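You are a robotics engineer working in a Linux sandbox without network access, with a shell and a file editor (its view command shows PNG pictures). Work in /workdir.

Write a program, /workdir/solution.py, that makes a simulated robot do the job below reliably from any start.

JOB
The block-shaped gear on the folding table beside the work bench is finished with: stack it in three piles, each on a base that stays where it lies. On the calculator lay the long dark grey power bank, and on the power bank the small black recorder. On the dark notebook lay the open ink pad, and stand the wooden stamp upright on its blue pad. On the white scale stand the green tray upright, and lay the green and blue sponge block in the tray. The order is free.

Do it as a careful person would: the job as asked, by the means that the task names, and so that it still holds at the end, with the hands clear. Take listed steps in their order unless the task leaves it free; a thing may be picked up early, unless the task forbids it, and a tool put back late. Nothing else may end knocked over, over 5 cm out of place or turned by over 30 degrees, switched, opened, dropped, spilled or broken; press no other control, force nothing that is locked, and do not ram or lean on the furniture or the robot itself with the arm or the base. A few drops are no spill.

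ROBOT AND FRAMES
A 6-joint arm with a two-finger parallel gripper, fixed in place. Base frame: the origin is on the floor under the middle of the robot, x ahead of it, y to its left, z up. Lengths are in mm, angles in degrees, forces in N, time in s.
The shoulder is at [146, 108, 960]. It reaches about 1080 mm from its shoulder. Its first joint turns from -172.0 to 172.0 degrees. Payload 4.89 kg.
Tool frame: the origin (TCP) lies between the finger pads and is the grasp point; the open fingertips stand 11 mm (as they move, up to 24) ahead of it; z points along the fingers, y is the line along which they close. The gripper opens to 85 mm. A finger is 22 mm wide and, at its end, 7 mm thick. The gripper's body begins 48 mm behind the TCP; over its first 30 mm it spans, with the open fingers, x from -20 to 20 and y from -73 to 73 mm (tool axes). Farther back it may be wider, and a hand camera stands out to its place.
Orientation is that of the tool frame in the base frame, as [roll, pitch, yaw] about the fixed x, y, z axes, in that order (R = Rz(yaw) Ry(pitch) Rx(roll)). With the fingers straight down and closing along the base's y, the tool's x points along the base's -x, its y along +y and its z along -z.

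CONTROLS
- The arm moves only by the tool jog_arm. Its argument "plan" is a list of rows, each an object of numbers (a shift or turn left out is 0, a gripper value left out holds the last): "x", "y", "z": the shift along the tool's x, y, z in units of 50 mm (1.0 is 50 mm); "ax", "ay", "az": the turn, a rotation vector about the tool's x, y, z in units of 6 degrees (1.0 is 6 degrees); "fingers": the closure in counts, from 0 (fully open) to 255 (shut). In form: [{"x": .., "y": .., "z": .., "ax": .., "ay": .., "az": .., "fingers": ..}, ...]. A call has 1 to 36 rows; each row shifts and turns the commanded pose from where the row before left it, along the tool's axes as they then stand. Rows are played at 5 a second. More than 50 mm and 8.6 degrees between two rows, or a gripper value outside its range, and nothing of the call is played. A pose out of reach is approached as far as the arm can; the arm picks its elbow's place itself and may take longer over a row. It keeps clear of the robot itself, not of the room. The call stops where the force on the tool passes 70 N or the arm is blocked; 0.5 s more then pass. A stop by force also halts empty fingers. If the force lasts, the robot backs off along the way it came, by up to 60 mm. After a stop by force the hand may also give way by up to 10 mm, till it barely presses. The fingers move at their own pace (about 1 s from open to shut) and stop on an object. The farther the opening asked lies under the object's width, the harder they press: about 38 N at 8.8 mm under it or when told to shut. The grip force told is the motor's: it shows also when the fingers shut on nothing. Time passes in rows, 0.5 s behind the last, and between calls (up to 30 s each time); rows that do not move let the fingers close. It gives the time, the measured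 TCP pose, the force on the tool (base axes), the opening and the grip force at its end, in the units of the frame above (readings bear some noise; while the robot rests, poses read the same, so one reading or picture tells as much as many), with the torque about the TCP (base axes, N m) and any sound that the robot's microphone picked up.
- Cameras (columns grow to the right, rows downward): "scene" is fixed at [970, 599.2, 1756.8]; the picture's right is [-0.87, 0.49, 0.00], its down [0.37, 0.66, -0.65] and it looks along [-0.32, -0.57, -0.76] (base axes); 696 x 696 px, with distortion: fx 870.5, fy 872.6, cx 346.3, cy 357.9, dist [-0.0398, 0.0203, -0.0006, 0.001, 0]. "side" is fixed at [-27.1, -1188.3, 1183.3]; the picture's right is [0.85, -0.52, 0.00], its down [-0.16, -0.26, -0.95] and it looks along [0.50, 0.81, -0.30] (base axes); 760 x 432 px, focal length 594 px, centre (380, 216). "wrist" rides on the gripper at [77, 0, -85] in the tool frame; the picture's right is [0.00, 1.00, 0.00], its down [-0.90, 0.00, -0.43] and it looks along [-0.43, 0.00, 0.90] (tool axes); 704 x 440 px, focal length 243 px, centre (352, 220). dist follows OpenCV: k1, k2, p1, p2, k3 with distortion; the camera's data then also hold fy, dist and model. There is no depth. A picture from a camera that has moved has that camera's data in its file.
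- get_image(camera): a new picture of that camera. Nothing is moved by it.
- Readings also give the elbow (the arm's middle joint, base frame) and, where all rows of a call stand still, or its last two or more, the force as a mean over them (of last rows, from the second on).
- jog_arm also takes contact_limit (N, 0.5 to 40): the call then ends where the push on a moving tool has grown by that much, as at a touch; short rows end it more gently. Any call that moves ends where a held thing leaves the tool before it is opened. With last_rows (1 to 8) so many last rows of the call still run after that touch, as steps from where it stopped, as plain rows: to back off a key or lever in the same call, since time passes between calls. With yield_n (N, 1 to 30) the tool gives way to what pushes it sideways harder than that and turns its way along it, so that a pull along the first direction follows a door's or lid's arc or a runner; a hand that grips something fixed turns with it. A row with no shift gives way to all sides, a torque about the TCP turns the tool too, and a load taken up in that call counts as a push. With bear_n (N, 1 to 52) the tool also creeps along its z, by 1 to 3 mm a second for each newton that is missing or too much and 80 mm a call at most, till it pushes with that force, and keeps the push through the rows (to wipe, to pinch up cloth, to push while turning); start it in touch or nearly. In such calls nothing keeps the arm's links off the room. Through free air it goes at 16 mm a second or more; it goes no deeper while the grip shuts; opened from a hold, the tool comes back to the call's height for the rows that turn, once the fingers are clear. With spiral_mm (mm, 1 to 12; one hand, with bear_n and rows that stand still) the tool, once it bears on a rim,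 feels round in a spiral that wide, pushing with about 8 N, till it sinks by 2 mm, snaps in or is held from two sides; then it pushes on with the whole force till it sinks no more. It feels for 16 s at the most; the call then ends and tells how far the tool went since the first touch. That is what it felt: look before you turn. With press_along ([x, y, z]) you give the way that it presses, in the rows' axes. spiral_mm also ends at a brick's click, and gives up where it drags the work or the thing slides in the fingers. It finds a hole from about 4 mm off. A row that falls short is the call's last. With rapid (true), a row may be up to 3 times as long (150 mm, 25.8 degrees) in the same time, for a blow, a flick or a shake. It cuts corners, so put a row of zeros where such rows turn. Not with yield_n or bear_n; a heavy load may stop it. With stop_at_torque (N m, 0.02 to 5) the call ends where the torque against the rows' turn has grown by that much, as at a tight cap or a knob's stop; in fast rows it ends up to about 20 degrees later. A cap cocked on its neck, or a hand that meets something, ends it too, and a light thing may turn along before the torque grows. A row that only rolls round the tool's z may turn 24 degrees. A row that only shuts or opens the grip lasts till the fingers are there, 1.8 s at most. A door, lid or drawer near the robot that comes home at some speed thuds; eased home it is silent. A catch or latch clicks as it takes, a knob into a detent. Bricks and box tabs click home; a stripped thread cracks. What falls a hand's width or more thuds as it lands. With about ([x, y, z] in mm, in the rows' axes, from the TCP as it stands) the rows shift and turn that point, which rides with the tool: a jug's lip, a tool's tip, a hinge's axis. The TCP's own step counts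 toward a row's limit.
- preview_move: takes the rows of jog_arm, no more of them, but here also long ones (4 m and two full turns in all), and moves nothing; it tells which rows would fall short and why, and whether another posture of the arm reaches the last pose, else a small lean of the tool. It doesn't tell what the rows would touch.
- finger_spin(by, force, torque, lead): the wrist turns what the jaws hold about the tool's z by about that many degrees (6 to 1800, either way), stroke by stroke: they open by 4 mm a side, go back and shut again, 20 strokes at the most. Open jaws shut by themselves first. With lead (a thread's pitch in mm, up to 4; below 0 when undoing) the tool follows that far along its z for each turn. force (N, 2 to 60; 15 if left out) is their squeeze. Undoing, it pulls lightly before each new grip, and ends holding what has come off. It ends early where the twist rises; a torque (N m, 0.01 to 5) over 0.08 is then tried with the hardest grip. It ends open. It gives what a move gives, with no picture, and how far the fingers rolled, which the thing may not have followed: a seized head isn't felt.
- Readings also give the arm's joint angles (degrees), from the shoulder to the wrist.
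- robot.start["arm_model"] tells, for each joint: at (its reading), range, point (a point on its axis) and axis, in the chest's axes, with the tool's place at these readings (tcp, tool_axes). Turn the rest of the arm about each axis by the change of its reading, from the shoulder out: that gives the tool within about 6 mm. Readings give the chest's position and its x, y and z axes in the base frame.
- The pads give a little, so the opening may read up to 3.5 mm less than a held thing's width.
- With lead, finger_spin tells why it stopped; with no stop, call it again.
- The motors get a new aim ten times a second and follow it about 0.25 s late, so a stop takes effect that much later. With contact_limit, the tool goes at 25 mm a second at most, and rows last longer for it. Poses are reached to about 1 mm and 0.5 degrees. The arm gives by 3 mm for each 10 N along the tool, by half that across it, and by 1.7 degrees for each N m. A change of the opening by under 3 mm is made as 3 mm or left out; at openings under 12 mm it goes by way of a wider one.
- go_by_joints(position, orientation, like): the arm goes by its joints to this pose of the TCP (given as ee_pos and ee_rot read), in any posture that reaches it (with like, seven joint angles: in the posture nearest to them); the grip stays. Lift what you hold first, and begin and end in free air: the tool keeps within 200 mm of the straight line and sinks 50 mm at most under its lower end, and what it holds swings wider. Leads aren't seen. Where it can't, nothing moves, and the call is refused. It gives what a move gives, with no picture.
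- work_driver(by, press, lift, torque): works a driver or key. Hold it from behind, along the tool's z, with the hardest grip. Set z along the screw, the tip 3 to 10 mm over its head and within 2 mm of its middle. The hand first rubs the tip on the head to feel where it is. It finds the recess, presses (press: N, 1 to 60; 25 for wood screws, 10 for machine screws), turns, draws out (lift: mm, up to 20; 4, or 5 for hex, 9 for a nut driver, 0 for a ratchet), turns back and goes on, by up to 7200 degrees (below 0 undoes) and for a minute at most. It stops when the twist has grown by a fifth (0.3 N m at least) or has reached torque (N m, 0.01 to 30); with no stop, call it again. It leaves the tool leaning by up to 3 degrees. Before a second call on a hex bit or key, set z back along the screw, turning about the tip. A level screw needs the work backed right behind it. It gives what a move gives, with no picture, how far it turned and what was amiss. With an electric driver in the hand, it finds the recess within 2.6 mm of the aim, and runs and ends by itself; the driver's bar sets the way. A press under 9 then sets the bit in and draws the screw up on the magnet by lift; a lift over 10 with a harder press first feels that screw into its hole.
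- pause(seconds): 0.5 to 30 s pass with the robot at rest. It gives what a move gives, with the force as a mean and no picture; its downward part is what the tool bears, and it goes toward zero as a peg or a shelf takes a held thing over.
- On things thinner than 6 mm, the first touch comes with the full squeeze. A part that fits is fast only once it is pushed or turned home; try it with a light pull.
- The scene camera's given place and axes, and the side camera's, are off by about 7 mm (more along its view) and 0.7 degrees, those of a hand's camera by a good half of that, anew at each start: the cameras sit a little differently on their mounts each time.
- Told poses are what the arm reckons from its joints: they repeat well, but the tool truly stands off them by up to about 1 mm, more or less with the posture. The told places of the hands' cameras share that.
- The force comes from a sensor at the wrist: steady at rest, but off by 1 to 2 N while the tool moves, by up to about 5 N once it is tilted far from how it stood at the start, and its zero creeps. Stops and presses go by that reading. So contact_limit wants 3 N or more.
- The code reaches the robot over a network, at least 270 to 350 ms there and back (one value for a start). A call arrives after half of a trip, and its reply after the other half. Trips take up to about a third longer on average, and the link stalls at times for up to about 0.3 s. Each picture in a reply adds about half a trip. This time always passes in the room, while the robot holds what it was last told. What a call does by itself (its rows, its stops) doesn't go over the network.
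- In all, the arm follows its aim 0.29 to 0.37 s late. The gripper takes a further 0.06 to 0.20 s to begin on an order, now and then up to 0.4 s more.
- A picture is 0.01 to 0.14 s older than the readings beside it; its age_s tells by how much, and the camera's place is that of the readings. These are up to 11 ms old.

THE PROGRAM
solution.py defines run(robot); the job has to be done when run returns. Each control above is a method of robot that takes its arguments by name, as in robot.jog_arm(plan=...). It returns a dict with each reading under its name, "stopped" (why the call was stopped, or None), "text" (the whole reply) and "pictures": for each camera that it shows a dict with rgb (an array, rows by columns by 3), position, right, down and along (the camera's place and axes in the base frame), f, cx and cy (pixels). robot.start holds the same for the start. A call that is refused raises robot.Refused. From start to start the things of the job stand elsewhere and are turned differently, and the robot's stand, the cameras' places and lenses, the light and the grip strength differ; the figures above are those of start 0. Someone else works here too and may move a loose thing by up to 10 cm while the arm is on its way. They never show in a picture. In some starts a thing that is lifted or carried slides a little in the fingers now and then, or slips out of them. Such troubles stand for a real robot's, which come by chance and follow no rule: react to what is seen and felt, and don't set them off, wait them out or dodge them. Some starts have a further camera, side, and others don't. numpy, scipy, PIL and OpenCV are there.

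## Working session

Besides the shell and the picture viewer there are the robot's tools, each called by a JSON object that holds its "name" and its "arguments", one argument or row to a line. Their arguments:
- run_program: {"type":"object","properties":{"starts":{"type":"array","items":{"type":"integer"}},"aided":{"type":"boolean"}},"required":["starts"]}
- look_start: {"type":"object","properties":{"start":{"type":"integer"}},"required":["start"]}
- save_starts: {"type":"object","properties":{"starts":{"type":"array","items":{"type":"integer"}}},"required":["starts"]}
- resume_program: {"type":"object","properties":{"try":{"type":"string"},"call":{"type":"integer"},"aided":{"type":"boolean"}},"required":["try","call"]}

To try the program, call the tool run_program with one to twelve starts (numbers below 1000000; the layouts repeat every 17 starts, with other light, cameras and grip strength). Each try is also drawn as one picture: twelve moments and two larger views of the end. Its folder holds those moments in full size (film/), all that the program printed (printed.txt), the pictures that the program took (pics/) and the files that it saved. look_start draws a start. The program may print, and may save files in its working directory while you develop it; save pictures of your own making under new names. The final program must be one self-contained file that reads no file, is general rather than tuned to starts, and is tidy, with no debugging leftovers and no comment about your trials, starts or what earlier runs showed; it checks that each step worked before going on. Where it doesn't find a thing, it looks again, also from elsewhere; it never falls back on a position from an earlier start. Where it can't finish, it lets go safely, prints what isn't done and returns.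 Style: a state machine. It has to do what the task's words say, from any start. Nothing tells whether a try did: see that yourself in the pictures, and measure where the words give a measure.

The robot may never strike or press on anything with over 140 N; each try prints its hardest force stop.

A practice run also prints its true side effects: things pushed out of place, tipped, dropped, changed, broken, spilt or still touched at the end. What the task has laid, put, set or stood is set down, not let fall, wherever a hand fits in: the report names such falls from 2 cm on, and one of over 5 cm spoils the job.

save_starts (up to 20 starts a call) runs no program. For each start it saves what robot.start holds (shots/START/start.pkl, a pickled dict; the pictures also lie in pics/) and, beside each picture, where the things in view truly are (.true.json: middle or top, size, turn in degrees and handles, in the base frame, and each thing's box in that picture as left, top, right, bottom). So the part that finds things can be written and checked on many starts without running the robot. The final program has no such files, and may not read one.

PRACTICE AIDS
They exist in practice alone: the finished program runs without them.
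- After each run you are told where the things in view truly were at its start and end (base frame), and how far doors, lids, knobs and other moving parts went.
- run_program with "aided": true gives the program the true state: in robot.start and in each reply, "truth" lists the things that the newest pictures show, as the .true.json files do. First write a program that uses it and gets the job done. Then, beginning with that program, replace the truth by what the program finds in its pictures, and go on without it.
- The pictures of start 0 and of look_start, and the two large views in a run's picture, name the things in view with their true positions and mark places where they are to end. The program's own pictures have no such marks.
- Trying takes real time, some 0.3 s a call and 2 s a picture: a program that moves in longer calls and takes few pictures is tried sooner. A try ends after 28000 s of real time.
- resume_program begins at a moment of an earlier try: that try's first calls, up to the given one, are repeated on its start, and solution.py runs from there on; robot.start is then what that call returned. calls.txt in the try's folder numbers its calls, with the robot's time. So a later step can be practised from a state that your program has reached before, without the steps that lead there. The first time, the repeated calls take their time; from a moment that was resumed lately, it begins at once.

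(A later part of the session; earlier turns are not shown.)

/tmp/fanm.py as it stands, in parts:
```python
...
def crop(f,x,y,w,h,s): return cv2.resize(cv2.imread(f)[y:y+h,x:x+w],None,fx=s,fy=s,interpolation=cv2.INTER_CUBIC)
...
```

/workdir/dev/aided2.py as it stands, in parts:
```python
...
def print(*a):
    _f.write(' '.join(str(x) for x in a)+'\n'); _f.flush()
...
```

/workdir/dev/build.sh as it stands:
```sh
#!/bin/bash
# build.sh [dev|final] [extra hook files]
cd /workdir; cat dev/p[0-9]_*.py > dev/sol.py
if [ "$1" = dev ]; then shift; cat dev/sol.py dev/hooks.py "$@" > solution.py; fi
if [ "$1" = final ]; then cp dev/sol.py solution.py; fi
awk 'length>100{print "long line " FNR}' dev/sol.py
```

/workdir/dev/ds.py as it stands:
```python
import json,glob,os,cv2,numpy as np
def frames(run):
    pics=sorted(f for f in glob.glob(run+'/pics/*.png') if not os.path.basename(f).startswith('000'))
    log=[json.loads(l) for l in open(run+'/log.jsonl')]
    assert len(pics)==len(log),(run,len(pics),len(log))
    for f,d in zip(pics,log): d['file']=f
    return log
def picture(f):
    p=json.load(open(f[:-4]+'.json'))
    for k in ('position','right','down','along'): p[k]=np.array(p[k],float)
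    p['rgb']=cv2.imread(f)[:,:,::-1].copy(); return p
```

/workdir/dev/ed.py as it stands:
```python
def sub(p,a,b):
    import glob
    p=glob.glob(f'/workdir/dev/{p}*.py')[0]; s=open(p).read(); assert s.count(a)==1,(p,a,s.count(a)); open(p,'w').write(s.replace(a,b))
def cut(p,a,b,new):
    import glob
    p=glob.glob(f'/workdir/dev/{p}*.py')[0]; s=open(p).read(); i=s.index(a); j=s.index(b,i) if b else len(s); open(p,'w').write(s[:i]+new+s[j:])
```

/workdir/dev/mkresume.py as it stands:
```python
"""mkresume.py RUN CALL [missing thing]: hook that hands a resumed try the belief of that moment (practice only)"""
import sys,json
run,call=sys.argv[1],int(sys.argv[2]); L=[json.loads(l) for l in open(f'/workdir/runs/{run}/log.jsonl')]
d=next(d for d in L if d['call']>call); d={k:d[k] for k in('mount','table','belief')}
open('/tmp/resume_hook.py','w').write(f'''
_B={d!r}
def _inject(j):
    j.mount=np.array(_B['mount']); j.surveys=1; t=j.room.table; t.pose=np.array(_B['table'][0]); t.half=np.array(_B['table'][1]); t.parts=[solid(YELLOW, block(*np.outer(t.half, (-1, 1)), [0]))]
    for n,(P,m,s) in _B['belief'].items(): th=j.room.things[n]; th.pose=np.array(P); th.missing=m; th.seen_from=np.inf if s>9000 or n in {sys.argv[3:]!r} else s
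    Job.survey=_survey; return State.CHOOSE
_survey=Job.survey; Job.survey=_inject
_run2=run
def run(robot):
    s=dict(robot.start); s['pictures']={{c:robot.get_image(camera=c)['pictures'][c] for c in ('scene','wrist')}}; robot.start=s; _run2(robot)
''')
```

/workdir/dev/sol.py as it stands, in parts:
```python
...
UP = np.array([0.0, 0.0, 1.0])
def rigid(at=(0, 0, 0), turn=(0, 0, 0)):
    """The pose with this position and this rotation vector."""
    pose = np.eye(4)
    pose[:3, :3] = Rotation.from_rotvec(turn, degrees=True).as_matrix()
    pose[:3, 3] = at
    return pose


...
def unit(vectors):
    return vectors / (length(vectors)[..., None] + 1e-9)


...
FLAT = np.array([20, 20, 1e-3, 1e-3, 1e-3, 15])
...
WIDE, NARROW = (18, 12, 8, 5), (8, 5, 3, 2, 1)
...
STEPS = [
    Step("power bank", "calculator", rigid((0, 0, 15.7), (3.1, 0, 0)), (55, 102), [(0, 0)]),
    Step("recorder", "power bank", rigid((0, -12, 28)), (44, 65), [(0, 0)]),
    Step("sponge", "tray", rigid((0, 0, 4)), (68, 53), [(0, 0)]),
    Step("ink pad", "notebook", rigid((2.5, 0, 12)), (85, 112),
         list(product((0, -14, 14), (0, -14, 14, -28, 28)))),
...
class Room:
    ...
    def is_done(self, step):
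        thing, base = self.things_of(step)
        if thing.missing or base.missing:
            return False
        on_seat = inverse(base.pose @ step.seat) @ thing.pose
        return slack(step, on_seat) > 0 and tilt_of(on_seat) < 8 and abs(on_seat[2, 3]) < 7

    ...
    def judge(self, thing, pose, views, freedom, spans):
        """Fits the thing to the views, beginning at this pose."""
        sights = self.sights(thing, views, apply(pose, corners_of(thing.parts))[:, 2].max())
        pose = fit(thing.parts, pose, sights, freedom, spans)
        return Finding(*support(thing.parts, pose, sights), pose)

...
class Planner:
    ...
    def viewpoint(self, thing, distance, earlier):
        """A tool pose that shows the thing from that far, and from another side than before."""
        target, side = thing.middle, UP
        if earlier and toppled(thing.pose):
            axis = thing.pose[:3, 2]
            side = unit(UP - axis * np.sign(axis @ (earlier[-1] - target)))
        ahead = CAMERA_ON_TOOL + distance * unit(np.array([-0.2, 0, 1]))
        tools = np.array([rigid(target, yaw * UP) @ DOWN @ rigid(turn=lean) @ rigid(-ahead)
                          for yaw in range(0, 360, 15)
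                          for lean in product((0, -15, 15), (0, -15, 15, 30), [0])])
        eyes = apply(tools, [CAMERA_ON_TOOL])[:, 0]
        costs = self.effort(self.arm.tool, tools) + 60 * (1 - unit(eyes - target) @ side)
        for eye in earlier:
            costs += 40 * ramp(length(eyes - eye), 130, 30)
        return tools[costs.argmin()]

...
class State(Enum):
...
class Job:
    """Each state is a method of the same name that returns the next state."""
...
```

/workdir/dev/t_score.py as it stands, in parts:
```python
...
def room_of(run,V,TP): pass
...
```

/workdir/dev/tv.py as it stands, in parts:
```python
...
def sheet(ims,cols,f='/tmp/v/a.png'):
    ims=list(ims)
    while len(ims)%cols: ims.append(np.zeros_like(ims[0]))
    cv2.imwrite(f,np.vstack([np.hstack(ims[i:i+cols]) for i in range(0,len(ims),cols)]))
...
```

```bash
cd /workdir; awk '/^LOCATE sponge|^LOCATE tray/{exit} {print}' runs/016_start38/out.txt | grep -v "^         [a-z]" | cut -c1-160 | head -130
```

```text
       find fan False 2 0.25 MISSING at [679.0, 113.0, 698.0] tilt 0
LOCATE recorder None cpu 3
    #1 jog 2   [656.0, -111.7, 840.1] [179.9, -2.8, 78.4] F [-0.3, 0.2, 0.2] w 76.5 0.0 t 121.7  
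    #2 jog 2   [648.3, -139.9, 909.3] [180.0, -0.3, 74.9] F [0.3, 0.4, -0.2] w 76.5 0.0 t 123.2  
    #3 jog 1  0 [648.3, -140.0, 909.4] [180.0, -0.2, 74.9] F [0.3, 0.4, -0.1] w 85.2 0.1 t 124.6  
    #4 picture 1
       find recorder True 1 0.69  at [587.0, -101.0, 729.0] tilt 90 err [-1.2, 1.0, -0.5] yaw -51.0 truetilt 90
    #5 jog 11   [593.7, -110.5, 909.6] [-179.7, 0.4, 150.1] F [0.6, -0.1, 0.7] w 85.2 0.1 t 131.3  
    #6 picture 2
       * recorder 0.72/1.00   at [587.0, -102.0, 729.0] tilt 90 err [-1.4, 0.2, -0.5] yaw -44.7 truetilt 90 from 272
       find recorder True 2 0.72  at [587.0, -102.0, 729.0] tilt 90 err [-1.3, 0.6, -0.5] yaw -57.4 truetilt 90
    #7 jog 14   [619.1, -86.2, 858.3] [164.8, 0.1, -120.1] F [0.2, -0.3, 1.3] w 85.2 0.1 t 138.8  
    #8 picture 3
       * recorder 0.54/1.00 0.54/1.00  at [589.0, -102.0, 729.0] tilt 90 err [0.6, -0.2, -0.5] yaw -51.9 truetilt 90 from 225
       find recorder True 3 0.63  at [588.0, -102.0, 729.0] tilt 90 err [-1.0, 0.5, -0.5] yaw -45.2 truetilt 90
LOCATE calculator None cpu 16
    #9 jog 3   [670.1, -95.2, 860.3] [179.9, 0.1, -119.9] F [-0.3, -0.1, -0.1] w 85.2 0.0 t 148.3  
    #10 picture 4
       * calculator 0.14/0.39 0.81/0.36  at [686.0, -120.0, 700.0] tilt 0 err [0.7, -0.1, -0.2] yaw -0.0 truetilt 0 from 248
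LOCATE power bank None cpu 19
    #11 jog 3   [667.7, -76.2, 874.7] [-164.9, -0.1, -119.9] F [0.3, -0.5, -0.1] w 85.2 0.3 t 152.9  
    #12 picture 5
       find power bank True 1 0.74  at [656.0, -123.0, 715.0] tilt 3 err [1.2, -0.6, 0.2] yaw 0.4 truetilt 3
    #13 jog 22   [656.3, -100.5, 909.0] [179.9, 14.9, 89.9] F [1.1, 0.0, 0.2] w 85.2 0.1 t 160.0  
    #14 picture 6
       * power bank 0.73/1.00   at [654.0, -122.0, 715.0] tilt 3 err [-1.1, 0.7, 0.2] yaw 0.3 truetilt 3 from 272
       find power bank True 2 0.66  at [656.0, -123.0, 715.0] tilt 3 err [1.2, -0.5, 0.2] yaw 0.3 truetilt 3
APPROACH power bank calculator cpu 21
       taking power bank ([-0.0, -0.0, 19.8], [656.1, -123.7, 734.9, -101.7, 2.7, -0.7], 85)
    #15 jog 4   [655.9, -123.8, 806.8] [180.0, -2.5, 78.3] F [0.2, 0.6, -0.4] w 85.2 0.0 t 163.7  
    #16 jog 3 {'contact_limit': 8}  [655.3, -123.2, 773.7] [179.7, -2.9, 78.4] F [0.2, 0.9, 0.8] w 85.2 0.1 t 166.1  
    #17 picture 7
       * power bank 0.65/1.00 0.65/1.00  at [655.0, -121.0, 715.0] tilt 3 err [-0.2, 1.2, 0.2] yaw 0.4 truetilt 3 from 154
       taking power bank ([-0.0, -0.0, 19.8], [654.8, -122.0, 734.9, -101.5, 2.7, -0.7], 85)
    #18 jog 1   [654.7, -122.2, 773.7] [179.7, -2.9, 78.4] F [0.0, 0.8, 0.3] w 85.2 0.1 t 168.2  
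REACH power bank calculator cpu 22
    #19 jog 12 {'contact_limit': 6}  [654.5, -121.3, 734.9] [-179.9, -2.5, 78.4] F [0.0, 0.0, 0.6] w 85.2 0.0 t 171.6  
    #20 picture 8
       * power bank 0.68/0.69 0.68/0.69  at [655.0, -121.0, 715.0] tilt 3 err [0.0, 1.1, 0.2] yaw 0.4 truetilt 3 from 122
GRIP power bank calculator cpu 22
    #21 jog 1  51 [654.6, -121.4, 735.1] [-180.0, -2.5, 78.3] F [1.0, -0.3, 1.5] w 78.0 34.3 t 174.2  
CARRY power bank calculator cpu 22
    #22 jog 4   [654.4, -121.7, 765.2] [-179.9, -2.5, 78.4] F [0.0, -0.3, -5.2] w 78.0 34.3 t 176.4  
    #23 jog 2   [685.5, -121.2, 768.4] [179.7, -3.2, 75.0] F [-0.3, 0.3, -5.4] w 78.0 34.6 t 177.8  
    #24 picture 9
      held power bank at [686.0, -120.0, 749.0] tilt 3 err [0.6, 2.1, -0.3] yaw -0.0 truetilt 4
SET_DOWN power bank calculator cpu 22
    #25 jog 28 {'contact_limit': 4}  [686.2, -121.2, 736.9] [179.7, -3.2, 75.0] F [0.0, 0.0, -4.9] w 78.0 34.4 t 183.3 stopped in row 20: the force on the tool 
RELEASE power bank calculator cpu 22
    #26 jog 1  0 [686.3, -121.3, 737.0] [179.7, -3.2, 75.0] F [0.2, -0.5, 0.5] w 85.2 0.1 t 184.8  
    #27 jog 4   [686.0, -121.2, 773.9] [179.7, -3.2, 75.0] F [0.4, 0.2, -0.4] w 85.2 0.0 t 186.7  
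LOCATE power bank calculator cpu 23
    #28 jog 2   [686.2, -121.2, 809.3] [179.7, -3.2, 75.0] F [0.5, 0.3, -0.1] w 85.2 0.1 t 188.4  
    #29 jog 3   [640.7, -139.3, 875.0] [165.3, 0.1, 75.0] F [-0.2, -0.1, 0.1] w 85.2 0.1 t 190.0  
    CHANGE power bank [685.0, -123.0, 763.0] -> [686.0, -123.0, 730.0] 3
    #30 picture 10
       * power bank 0.67/1.00 0.67/1.00  at [686.0, -121.0, 716.0] tilt 3 err [-0.5, 1.6, -0.3] yaw 0.2 truetilt 3 from 243
APPROACH recorder power bank cpu 23
       taking recorder None
       taking recorder None
       taking recorder None
       taking recorder None
       taking recorder None
APPROACH recorder None cpu 24
       taking recorder ([-32.9, 0.0, 15.0], [573.9, -98.2, 762.4, -101.5, 0.0, 0.0], 56)
    #31 jog 3   [574.5, -98.8, 807.8] [179.7, -0.2, 78.4] F [0.0, 0.2, 0.5] w 85.2 0.0 t 194.8  
    #32 jog 2 {'contact_limit': 8}  [574.0, -98.1, 794.0] [-179.9, 0.1, 78.4] F [0.3, 0.4, 1.1] w 85.2 0.1 t 196.4  
    #33 picture 11
       * recorder 0.73/1.00   at [588.0, -101.0, 729.0] tilt 90 err [-0.8, 1.3, -0.5] yaw -68.3 truetilt 90 from 171
       taking recorder ([-32.9, 0.0, 15.0], [573.2, -97.7, 762.4, -101.8, 0.0, 0.0], 56)
    #34 jog 1  87 [574.0, -98.1, 793.9] [-179.9, 0.1, 78.4] F [-0.1, 0.5, 1.2] w 56.4 0.3 t 199.8  
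    #35 jog 1   [573.2, -97.1, 793.7] [-179.9, 0.1, 78.4] F [0.2, 0.3, 0.9] w 56.4 0.0 t 201.0  
REACH recorder None cpu 27
    #36 jog 9 {'contact_limit': 6}  [573.1, -98.0, 762.5] [-179.9, 0.1, 78.4] F [0.2, 0.5, 0.6] w 56.4 0.1 t 203.9  
    #37 picture 12
       * recorder 0.70/1.00   at [588.0, -100.0, 729.0] tilt 90 err [-0.7, 1.6, -0.5] yaw -75.8 truetilt 90 from 143
GRIP recorder None cpu 27
    #38 jog 1  195 [573.0, -98.0, 762.6] [-179.9, 0.1, 77.9] F [-0.2, 0.6, 0.9] w 30.0 33.2 t 206.2  
CARRY recorder None cpu 27
    #39 jog 3   [573.2, -98.8, 786.8] [-179.9, 0.1, 77.9] F [0.5, 0.2, -1.6] w 30.0 32.8 t 209.1  
    #40 jog 8   [559.5, -95.6, 797.1] [-138.2, -0.3, 110.2] F [1.9, -1.0, -1.2] w 30.0 32.7 t 211.7  
    #41 picture 13
      held recorder at [549.0, -99.0, 763.0] tilt 48 err [-0.1, -0.1, -0.4] yaw -0.1 truetilt 48
SET_DOWN recorder None cpu 29
    #42 jog 27 {'contact_limit': 4}  [560.3, -96.0, 756.6] [-138.1, -0.2, 110.2] F [1.0, -0.6, 0.6] w 30.0 33.5 t 218.9 stopped in row 25: the force on the tool
RELEASE recorder None cpu 29
    #43 jog 1  87 [560.3, -95.9, 756.5] [-138.1, -0.2, 110.2] F [1.2, -0.1, -0.1] w 56.4 0.1 t 220.6  
    #44 jog 5   [585.9, -86.3, 787.9] [-138.2, -0.1, 110.2] F [1.5, -0.4, -0.1] w 56.4 0.0 t 222.7  
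LOCATE recorder None cpu 29
    #45 jog 2   [586.0, -86.4, 833.4] [-138.2, -0.2, 110.2] F [1.5, -0.6, 0.0] w 56.4 0.2 t 224.3  
    #46 jog 7   [552.7, -127.9, 866.9] [180.0, 0.2, 90.3] F [1.1, 0.7, 0.3] w 56.4 0.1 t 226.8  
    #47 jog 1  0 [552.6, -127.6, 867.1] [180.0, 0.2, 90.3] F [1.3, 0.5, 0.1] w 85.2 0.1 t 228.6  
    CHANGE small recorder [539.0, -103.0, 773.0] -> [553.0, -99.0, 715.0] 0
    #48 picture 14
       find recorder True 1 0.84  at [552.0, -98.0, 700.0] tilt 0 err [-1.2, 1.4, -0.0] yaw 0.1 truetilt 0
    #49 jog 14   [576.1, -143.9, 888.0] [164.9, -0.1, 179.8] F [-0.1, 0.6, -0.5] w 85.2 0.1 t 233.5  
    #50 picture 15
       * recorder 0.75/1.00   at [552.0, -99.0, 700.0] tilt 0 err [-1.0, -0.4, 0.0] yaw -0.0 truetilt 0 from 272
       find recorder True 2 0.78  at [552.0, -98.0, 700.0] tilt 0 err [-1.3, 1.2, -0.0] yaw -0.0 truetilt 0
APPROACH recorder power bank cpu 30
       taking recorder ([-0.0, -0.0, 26.1], [551.7, -97.8, 726.1, -71.0, -0.0, 0.0], 76)
    #51 jog 11   [551.6, -98.3, 806.3] [179.9, 0.2, 109.1] F [0.3, -0.6, 0.3] w 85.2 0.0 t 238.2  
    #52 jog 4 {'contact_limit': 8}  [551.7, -97.7, 759.1] [-179.9, -0.4, 109.1] F [0.6, -0.5, 0.6] w 85.2 0.0 t 241.1  
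    #53 picture 16
       * recorder 0.84/1.00   at [552.0, -98.0, 700.0] tilt 0 err [-0.9, 0.9, -0.0] yaw 0.0 truetilt 0 from 154
       taking recorder ([-0.0, -0.0, 26.1], [552.1, -98.1, 726.1, -71.0, 0.0, 0.0], 76)
    #54 jog 1  27 [551.7, -97.6, 759.0] [-179.9, -0.4, 109.1] F [0.6, -0.3, 0.4] w 76.5 0.1 t 243.2  
    #55 jog 1   [552.2, -98.4, 760.5] [-180.0, 0.1, 108.6] F [0.0, 0.2, 0.8] w 76.5 0.0 t 244.5  
REACH recorder power bank cpu 31
    #56 jog 10 {'contact_limit': 6}  [552.4, -98.2, 726.4] [-180.0, 0.1, 109.1] F [0.0, 0.7, 0.4] w 76.5 0.2 t 247.6  
    #57 picture 17
       * recorder 0.81/1.00   at [553.0, -98.0, 700.0] tilt 0 err [-0.5, 1.2, -0.0] yaw -0.1 truetilt 0 from 126
GRIP recorder power bank cpu 31
    #58 jog 1  105 [552.3, -98.2, 726.5] [-180.0, 0.1, 109.1] F [-0.3, 0.3, 1.5] w 60.0 33.4 t 249.9  
CARRY recorder power bank cpu 31
    #59 jog 3   [551.9, -98.0, 752.7] [-179.9, 0.0, 109.1] F [0.3, 0.1, -1.4] w 60.0 33.0 t 252.0  
    #60 jog 7   [688.3, -110.8, 784.9] [179.7, -2.9, 75.3] F [0.2, 0.4, -1.8] w 60.0 32.8 t 254.4  
    #61 picture 18
      held recorder at [689.0, -110.0, 759.0] tilt 3 err [-0.5, 0.7, 0.8] yaw 0.3 truetilt 3
SET_DOWN recorder power bank cpu 31
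    #62 jog 35 {'contact_limit': 4}  [688.3, -110.7, 771.3] [179.7, -3.0, 75.3] F [0.7, 0.4, 0.8] w 60.0 33.1 t 258.1 stopped in row 10: the force on the tool c
RELEASE recorder power bank cpu 31
    #63 jog 1  27 [688.3, -110.7, 771.3] [179.7, -3.0, 75.3] F [0.4, 0.8, 0.6] w 76.5 0.0 t 259.7  
    #64 jog 4   [688.3, -111.0, 806.3] [179.7, -3.0, 75.3] F [0.2, 0.3, -0.1] w 76.5 0.0 t 261.6  
LOCATE recorder power bank cpu 31
    #65 jog 1   [688.2, -110.9, 826.2] [179.7, -3.0, 75.3] F [0.4, 0.0, -0.1] w 76.5 0.0 t 263.0  
    #66 jog 3   [643.7, -128.2, 904.4] [165.2, 0.3, 75.2] F [0.2, 0.1, -0.1] w 76.5 0.1 t 264.6  
    #67 jog 1  0 [643.7, -128.3, 904.4] [165.3, 0.3, 75.2] F [0.2, 0.1, -0.1] w 85.2 0.0 t 266.4  
    CHANGE small recorder [689.0, -111.0, 773.0] -> [688.0, -111.0, 760.0] 3
    #68 picture 19
```

View /workdir/runs/016_start38/film.png

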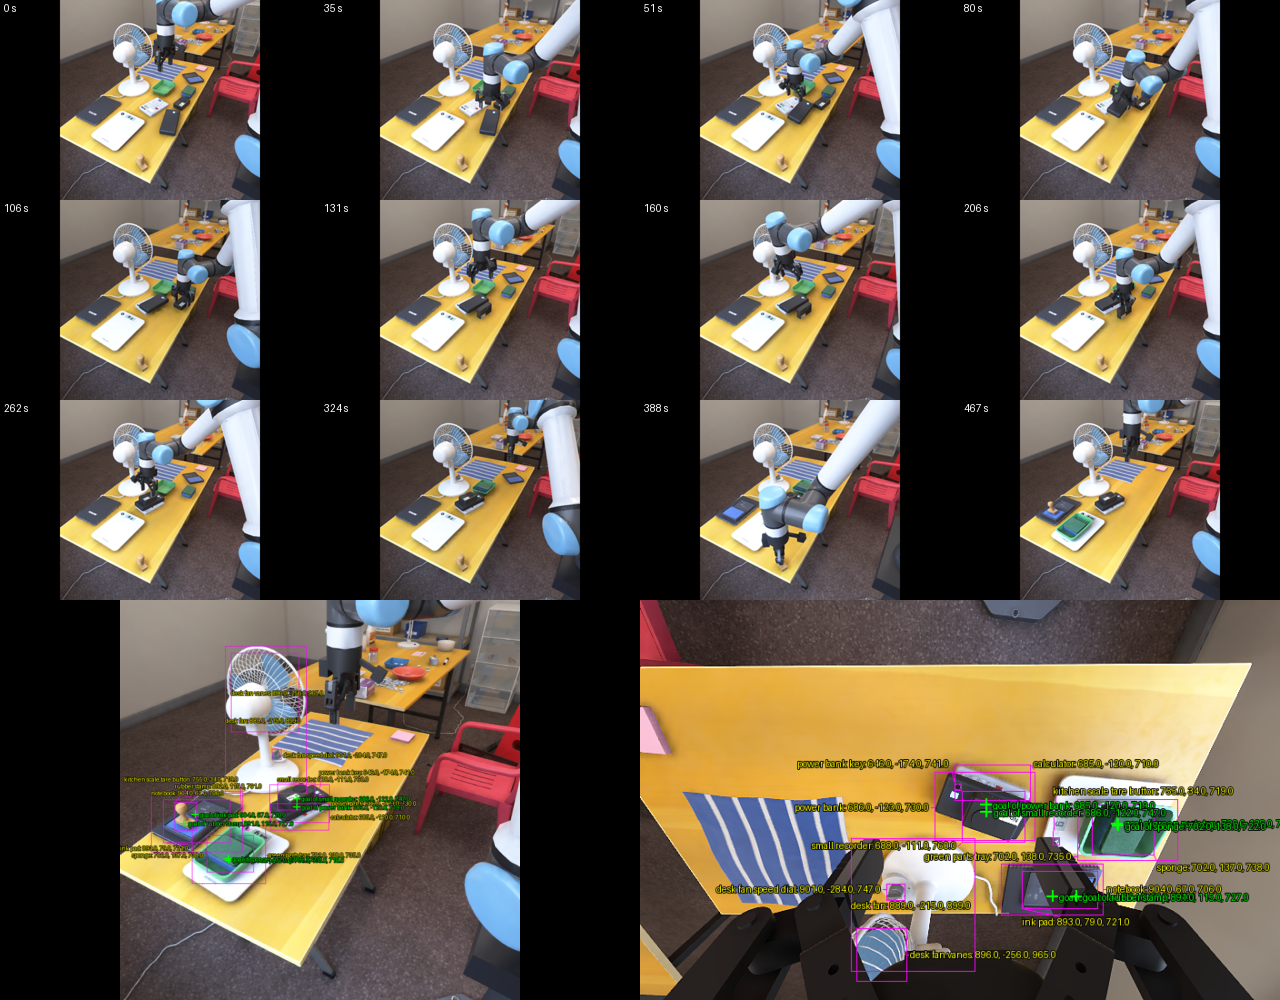

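```bash
cd /workdir/dev; cat > t_side.py <<'E'
from t_replay import *
os.chdir('/workdir'); run,a,b=sys.argv[1],int(sys.argv[2]),int(sys.argv[3])
R=rec(run); d=R[b-1]; r=room_of({**d,'belief':d['after']}); th=r.things['recorder']; views=[vw(R[k-1]) for k in range(a,b+1)]
print([round(float(unit(v.eye-th.middle)@th.pose[:3,2]),2) for v in views])
for turn in [(0,0,0),(0,0,180),(180,0,0),(0,180,0)]:
    P=th.pose@rigid((0,0,15),turn)@rigid((0,0,-15)); print(turn,[round(r.judge(th,P,vs,FLAT,NARROW).support,3) for vs in [views]+[[v] for v in views]])
sheet([crop(v,th.parts,[th.pose],400) for v in views],3)
E
python t_side.py 016_start38 1 3
```

```text
Traceback (most recent call last):
  File "/workdir/dev/t_side.py", line 3, in <module>
    R=rec(run); d=R[b-1]; r=room_of({**d,'belief':d['after']}); th=r.things['recorder']; views=[vw(R[k-1]) for k in range(a,b+1)]
  File "/workdir/dev/lv.py", line 4, in rec
    R=frames('runs/'+run)
  File "/workdir/dev/ds.py", line 5, in frames
    assert len(pics)==len(log),(run,len(pics),len(log))
           ^^^^^^^^^^^^^^^^^^^
AssertionError: ('runs/016_start38', 47, 45)
```

View /tmp/v/a.png

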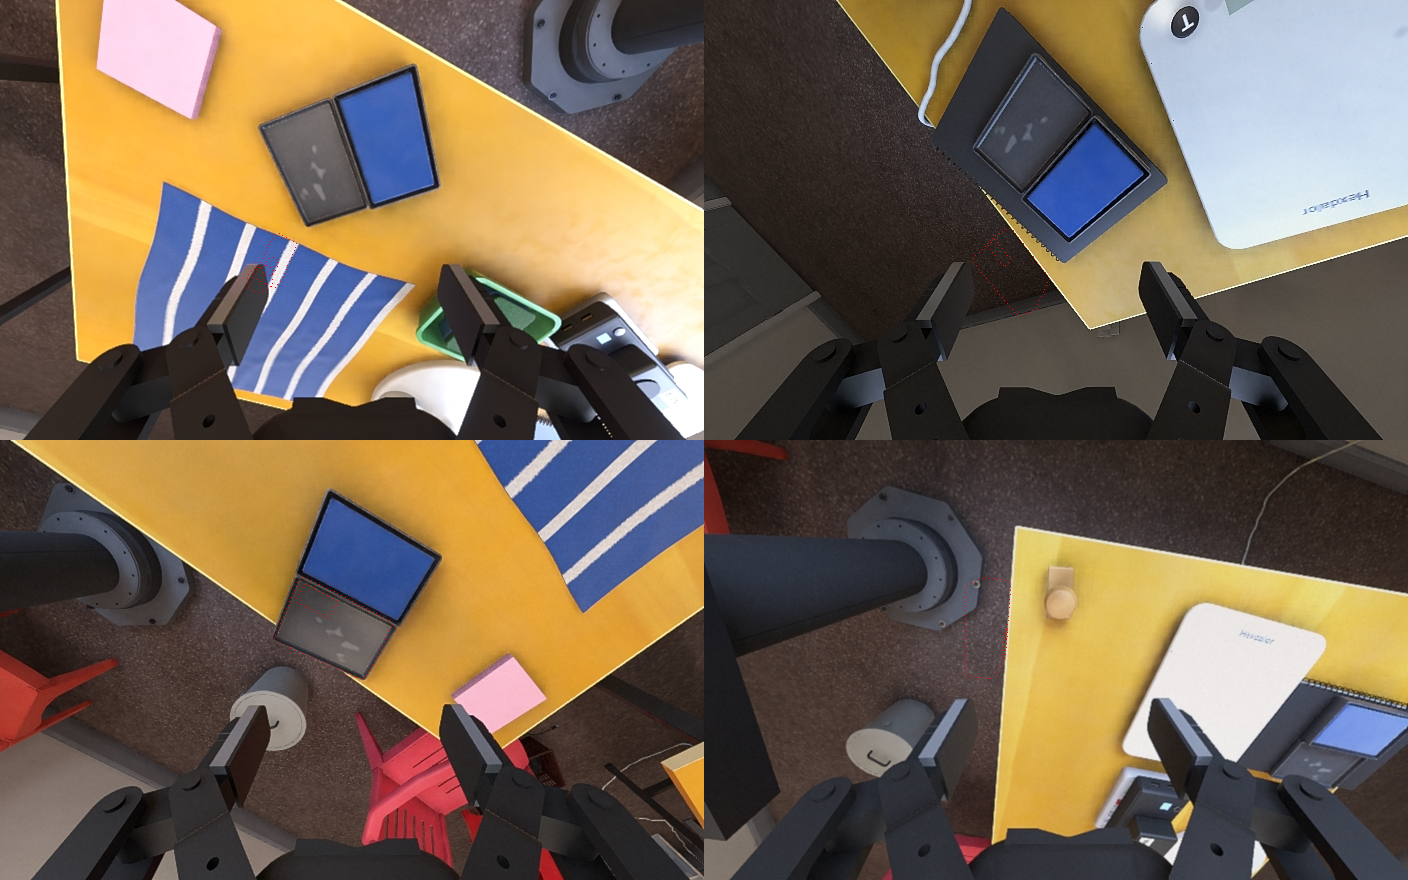

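```bash
cd /workdir/dev; sed -i 's/    assert len(pics)==len(log).*/    pics=pics[len(pics)-len(log):]/' ds.py; python t_side.py 016_start38 1 3
```

```text
[-0.3, 0.19, -0.17]
(0, 0, 0) [np.float64(0.629), np.float64(0.694), np.float64(0.722), np.float64(0.536)]
(0, 0, 180) [np.float64(0.629), np.float64(0.694), np.float64(0.722), np.float64(0.536)]
(180, 0, 0) [np.float64(0.586), np.float64(0.586), np.float64(0.71), np.float64(0.533)]
(0, 180, 0) [np.float64(0.574), np.float64(0.555), np.float64(0.71), np.float64(0.533)]
```

View /tmp/v/a.png

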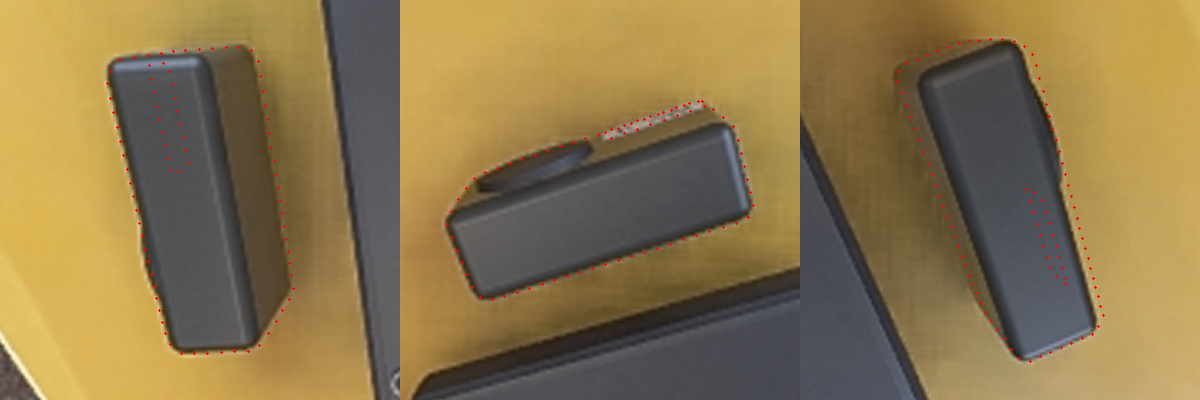

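```bash
cd /workdir/dev; python - <<'E'
from ed import *
sub('p6','side = unit(UP - axis * np.sign(axis @ (earlier[-1] - target)))','side = unit(UP - 3 * axis * np.sign(axis @ (earlier[-1] - target)))')
E
cd ..; cat >> /tmp/resume_hook.py <<'E'
_ch=Job.choose
def _choose(j):
    if j.room.is_done(STEPS[1]): return State.FINISHED
    return _ch(j)
Job.choose=_choose
E
bash dev/build.sh dev /tmp/resume_hook.py
```

```text
(no output)
```

{"name": "resume_program", "arguments": {
  "try": "014_start38",
  "call": 55,
  "aided": true
}}

```text
start 38: the program ran to its end; ended at 273 s after 67 calls; force stops 0; side effects: none; picture: runs/017_start38/film.png
truly, at the start (base frame, mm): power bank middle [511.0, -55.0, 714.0], turned -161.0 degrees; calculator middle [655.0, -120.0, 710.0], turned -12.0 degrees; small recorder middle [530.0, -220.0, 715.0], turned 173.0 degrees; ink pad middle [606.0, -542.0, 708.0], turned -131.0 degrees; notebook middle [904.0, 67.0, 706.0], turned 3.0 degrees; rubber stamp middle [487.0, 214.0, 734.0], turned -21.0 degrees; ink pad top [579.0, -518.0, 714.0], turned -131.0 degrees; green parts tray middle [700.0, -300.0, 717.0], turned -90.0 degrees; kitchen scale pan top [700.0, 138.0, 718.0], turned 0.0 degrees; sponge middle [547.0, -348.0, 716.0]; pass tray top [700.0, -300.0, 704.0], turned -90.0 degrees; power bank key middle [507.0, -119.0, 728.0], slid to -0.0 (shut 0.0, open 2.0); desk fan vanes middle [896.0, -256.0, 965.0], turned to -0.0 degrees (shut 0.0, open 180.0); desk fan middle [889.0, -215.0, 899.0], turned 10.0 degrees; kitchen scale tare button middle [755.0, 34.0, 719.0], slid to -0.0 (shut 0.0, open 2.0); kitchen scale middle [700.0, 120.0, 709.0], turned 0.0 degrees
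truly, at the end (base frame, mm): power bank middle [685.0, -122.0, 730.0], turned 164.0 degrees; calculator middle [685.0, -120.0, 710.0], turned -15.0 degrees; small recorder middle [687.0, -111.0, 760.0], turned 165.0 degrees; ink pad middle [606.0, -542.0, 708.0], turned -131.0 degrees; notebook middle [904.0, 67.0, 706.0], turned 3.0 degrees; rubber stamp middle [487.0, 214.0, 734.0], turned -21.0 degrees; ink pad top [579.0, -518.0, 714.0], turned -131.0 degrees; green parts tray middle [700.0, -300.0, 717.0], turned -90.0 degrees; kitchen scale pan top [700.0, 138.0, 718.0], turned 0.0 degrees; sponge middle [547.0, -348.0, 716.0]; pass tray top [700.0, -300.0, 704.0], turned -90.0 degrees; power bank key middle [645.0, -172.0, 741.0], slid to -0.0 (shut 0.0, open 2.0); desk fan vanes middle [896.0, -256.0, 965.0], turned to -0.0 degrees (shut 0.0, open 180.0); desk fan middle [889.0, -215.0, 899.0], turned 10.0 degrees; kitchen scale tare button middle [755.0, 34.0, 719.0], slid to -0.0 (shut 0.0, open 2.0); desk fan speed dial middle [901.0, -284.0, 747.0], turned to 0.0 degrees (shut 0.0, open 120.0)
truly, parts that move: power bank key slides from 0 (shut) to 2 (open) mm: -0 at the start, -0 to -0 on the way, -0 at the end; desk fan vanes turns from 0 (shut) to 180 (open) degrees: -0 at the start, -0 to -0 on the way, -0 at the end; kitchen scale tare button slides from 0 (shut) to 2 (open) mm: -0 at the start, -0 to -0 on the way, -0 at the end; desk fan speed dial turns from 0 (shut) to 120 (open) degrees: 0 at the start, 0 to 0 on the way, 0 at the end
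Not done: the sponge is not in its place on the tray.
Not done: the ink pad is not in its place on the notebook.
Not done: the stamp is not in its place on the ink pad.
Not done: the tray is not in its place on the scale.
END {'power bank': 1, 'recorder': 2} {} [65, 18]
```

```bash
cd /workdir/dev; head -16 ../runs/017_start38/out.txt | cut -c1-150; python t_side.py 017_start38 1 3
```

```text
       find fan False 2 0.24 MISSING at [679.0, 113.0, 698.0] tilt 0
LOCATE recorder None cpu 2
    #1 jog 2   [656.1, -111.8, 839.9] [179.9, -2.8, 78.4] F [0.5, 0.1, -0.6] w 76.5 0.0 t 122.0  
    #2 jog 2   [648.2, -140.4, 910.3] [179.8, 0.0, 75.2] F [0.2, 0.4, -0.6] w 76.5 0.0 t 123.5  
    #3 jog 1  0 [648.2, -140.1, 909.9] [180.0, 0.1, 75.2] F [0.4, 0.4, -0.4] w 85.2 0.0 t 124.9  
    #4 picture 1
         power bank 0.71/1.00 0.71/1.00  at [654.0, -121.0, 716.0] tilt 3 err [-1.2, 1.3, 0.7] yaw 0.4 truetilt 3 from 243
         tray 0.61/0.78 0.71/0.78  at [701.0, -300.0, 700.0] tilt 0 err [0.6, -0.2, 0.5] yaw 0.4 truetilt 0 from 305
         fan 0.55/1.00 0.63/1.00  at [890.0, -220.0, 698.0] tilt 0 from 391
       find recorder True 1 0.70  at [587.0, -101.0, 729.0] tilt 90 err [-1.2, 0.8, -0.5] yaw -55.2 truetilt 90
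    #5 jog 10   [523.9, -115.1, 903.6] [164.6, 14.9, 132.9] F [0.3, 0.2, 0.6] w 85.2 0.1 t 131.5  
    #6 picture 2
       * recorder 0.57/1.00 0.57/1.00  at [588.0, -102.0, 729.0] tilt 90 err [-0.8, 0.2, -0.5] yaw -27.6 truetilt 90 from 273
         power bank 0.68/0.79 0.71/0.79  at [654.0, -121.0, 716.0] tilt 3 err [-1.2, 1.3, 0.7] yaw 0.4 truetilt 3 from 243
       find recorder True 2 0.65  at [588.0, -102.0, 729.0] tilt 90 err [-1.0, 0.5, -0.5] yaw -9.3 truetilt 90
    #7 jog 22   [607.1, -90.2, 861.5] [164.6, 15.0, -77.0] F [0.4, -0.1, 0.3] w 85.2 0.1 t 141.5  
[-0.3, 0.51, -0.41]
(0, 0, 0) [np.float64(0.612), np.float64(0.703), np.float64(0.545), np.float64(0.642)]
(0, 0, 180) [np.float64(0.592), np.float64(0.703), np.float64(0.49), np.float64(0.642)]
(180, 0, 0) [np.float64(0.556), np.float64(0.594), np.float64(0.636), np.float64(0.521)]
(0, 180, 0) [np.float64(0.547), np.float64(0.564), np.float64(0.636), np.float64(0.528)]
```

View /tmp/v/a.png

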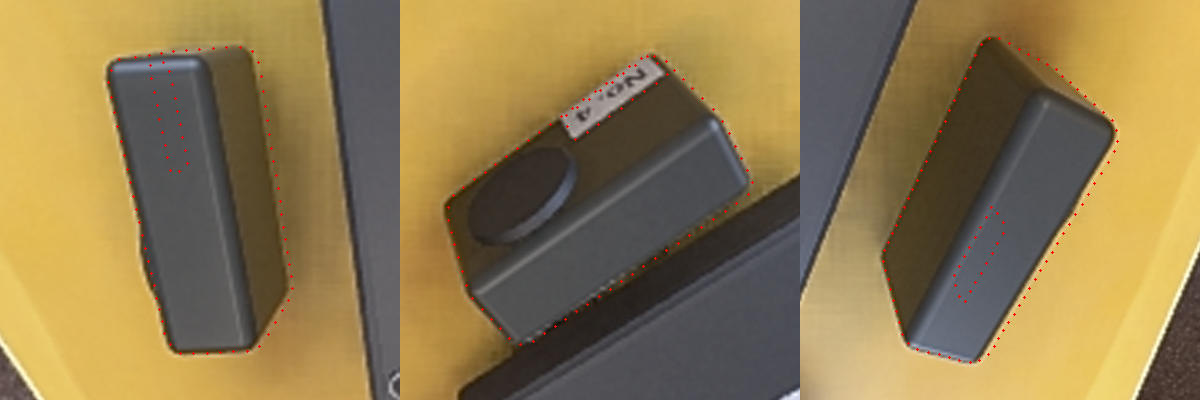

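```bash
cd /workdir; bash dev/build.sh dev
```

```text
(no output)
```

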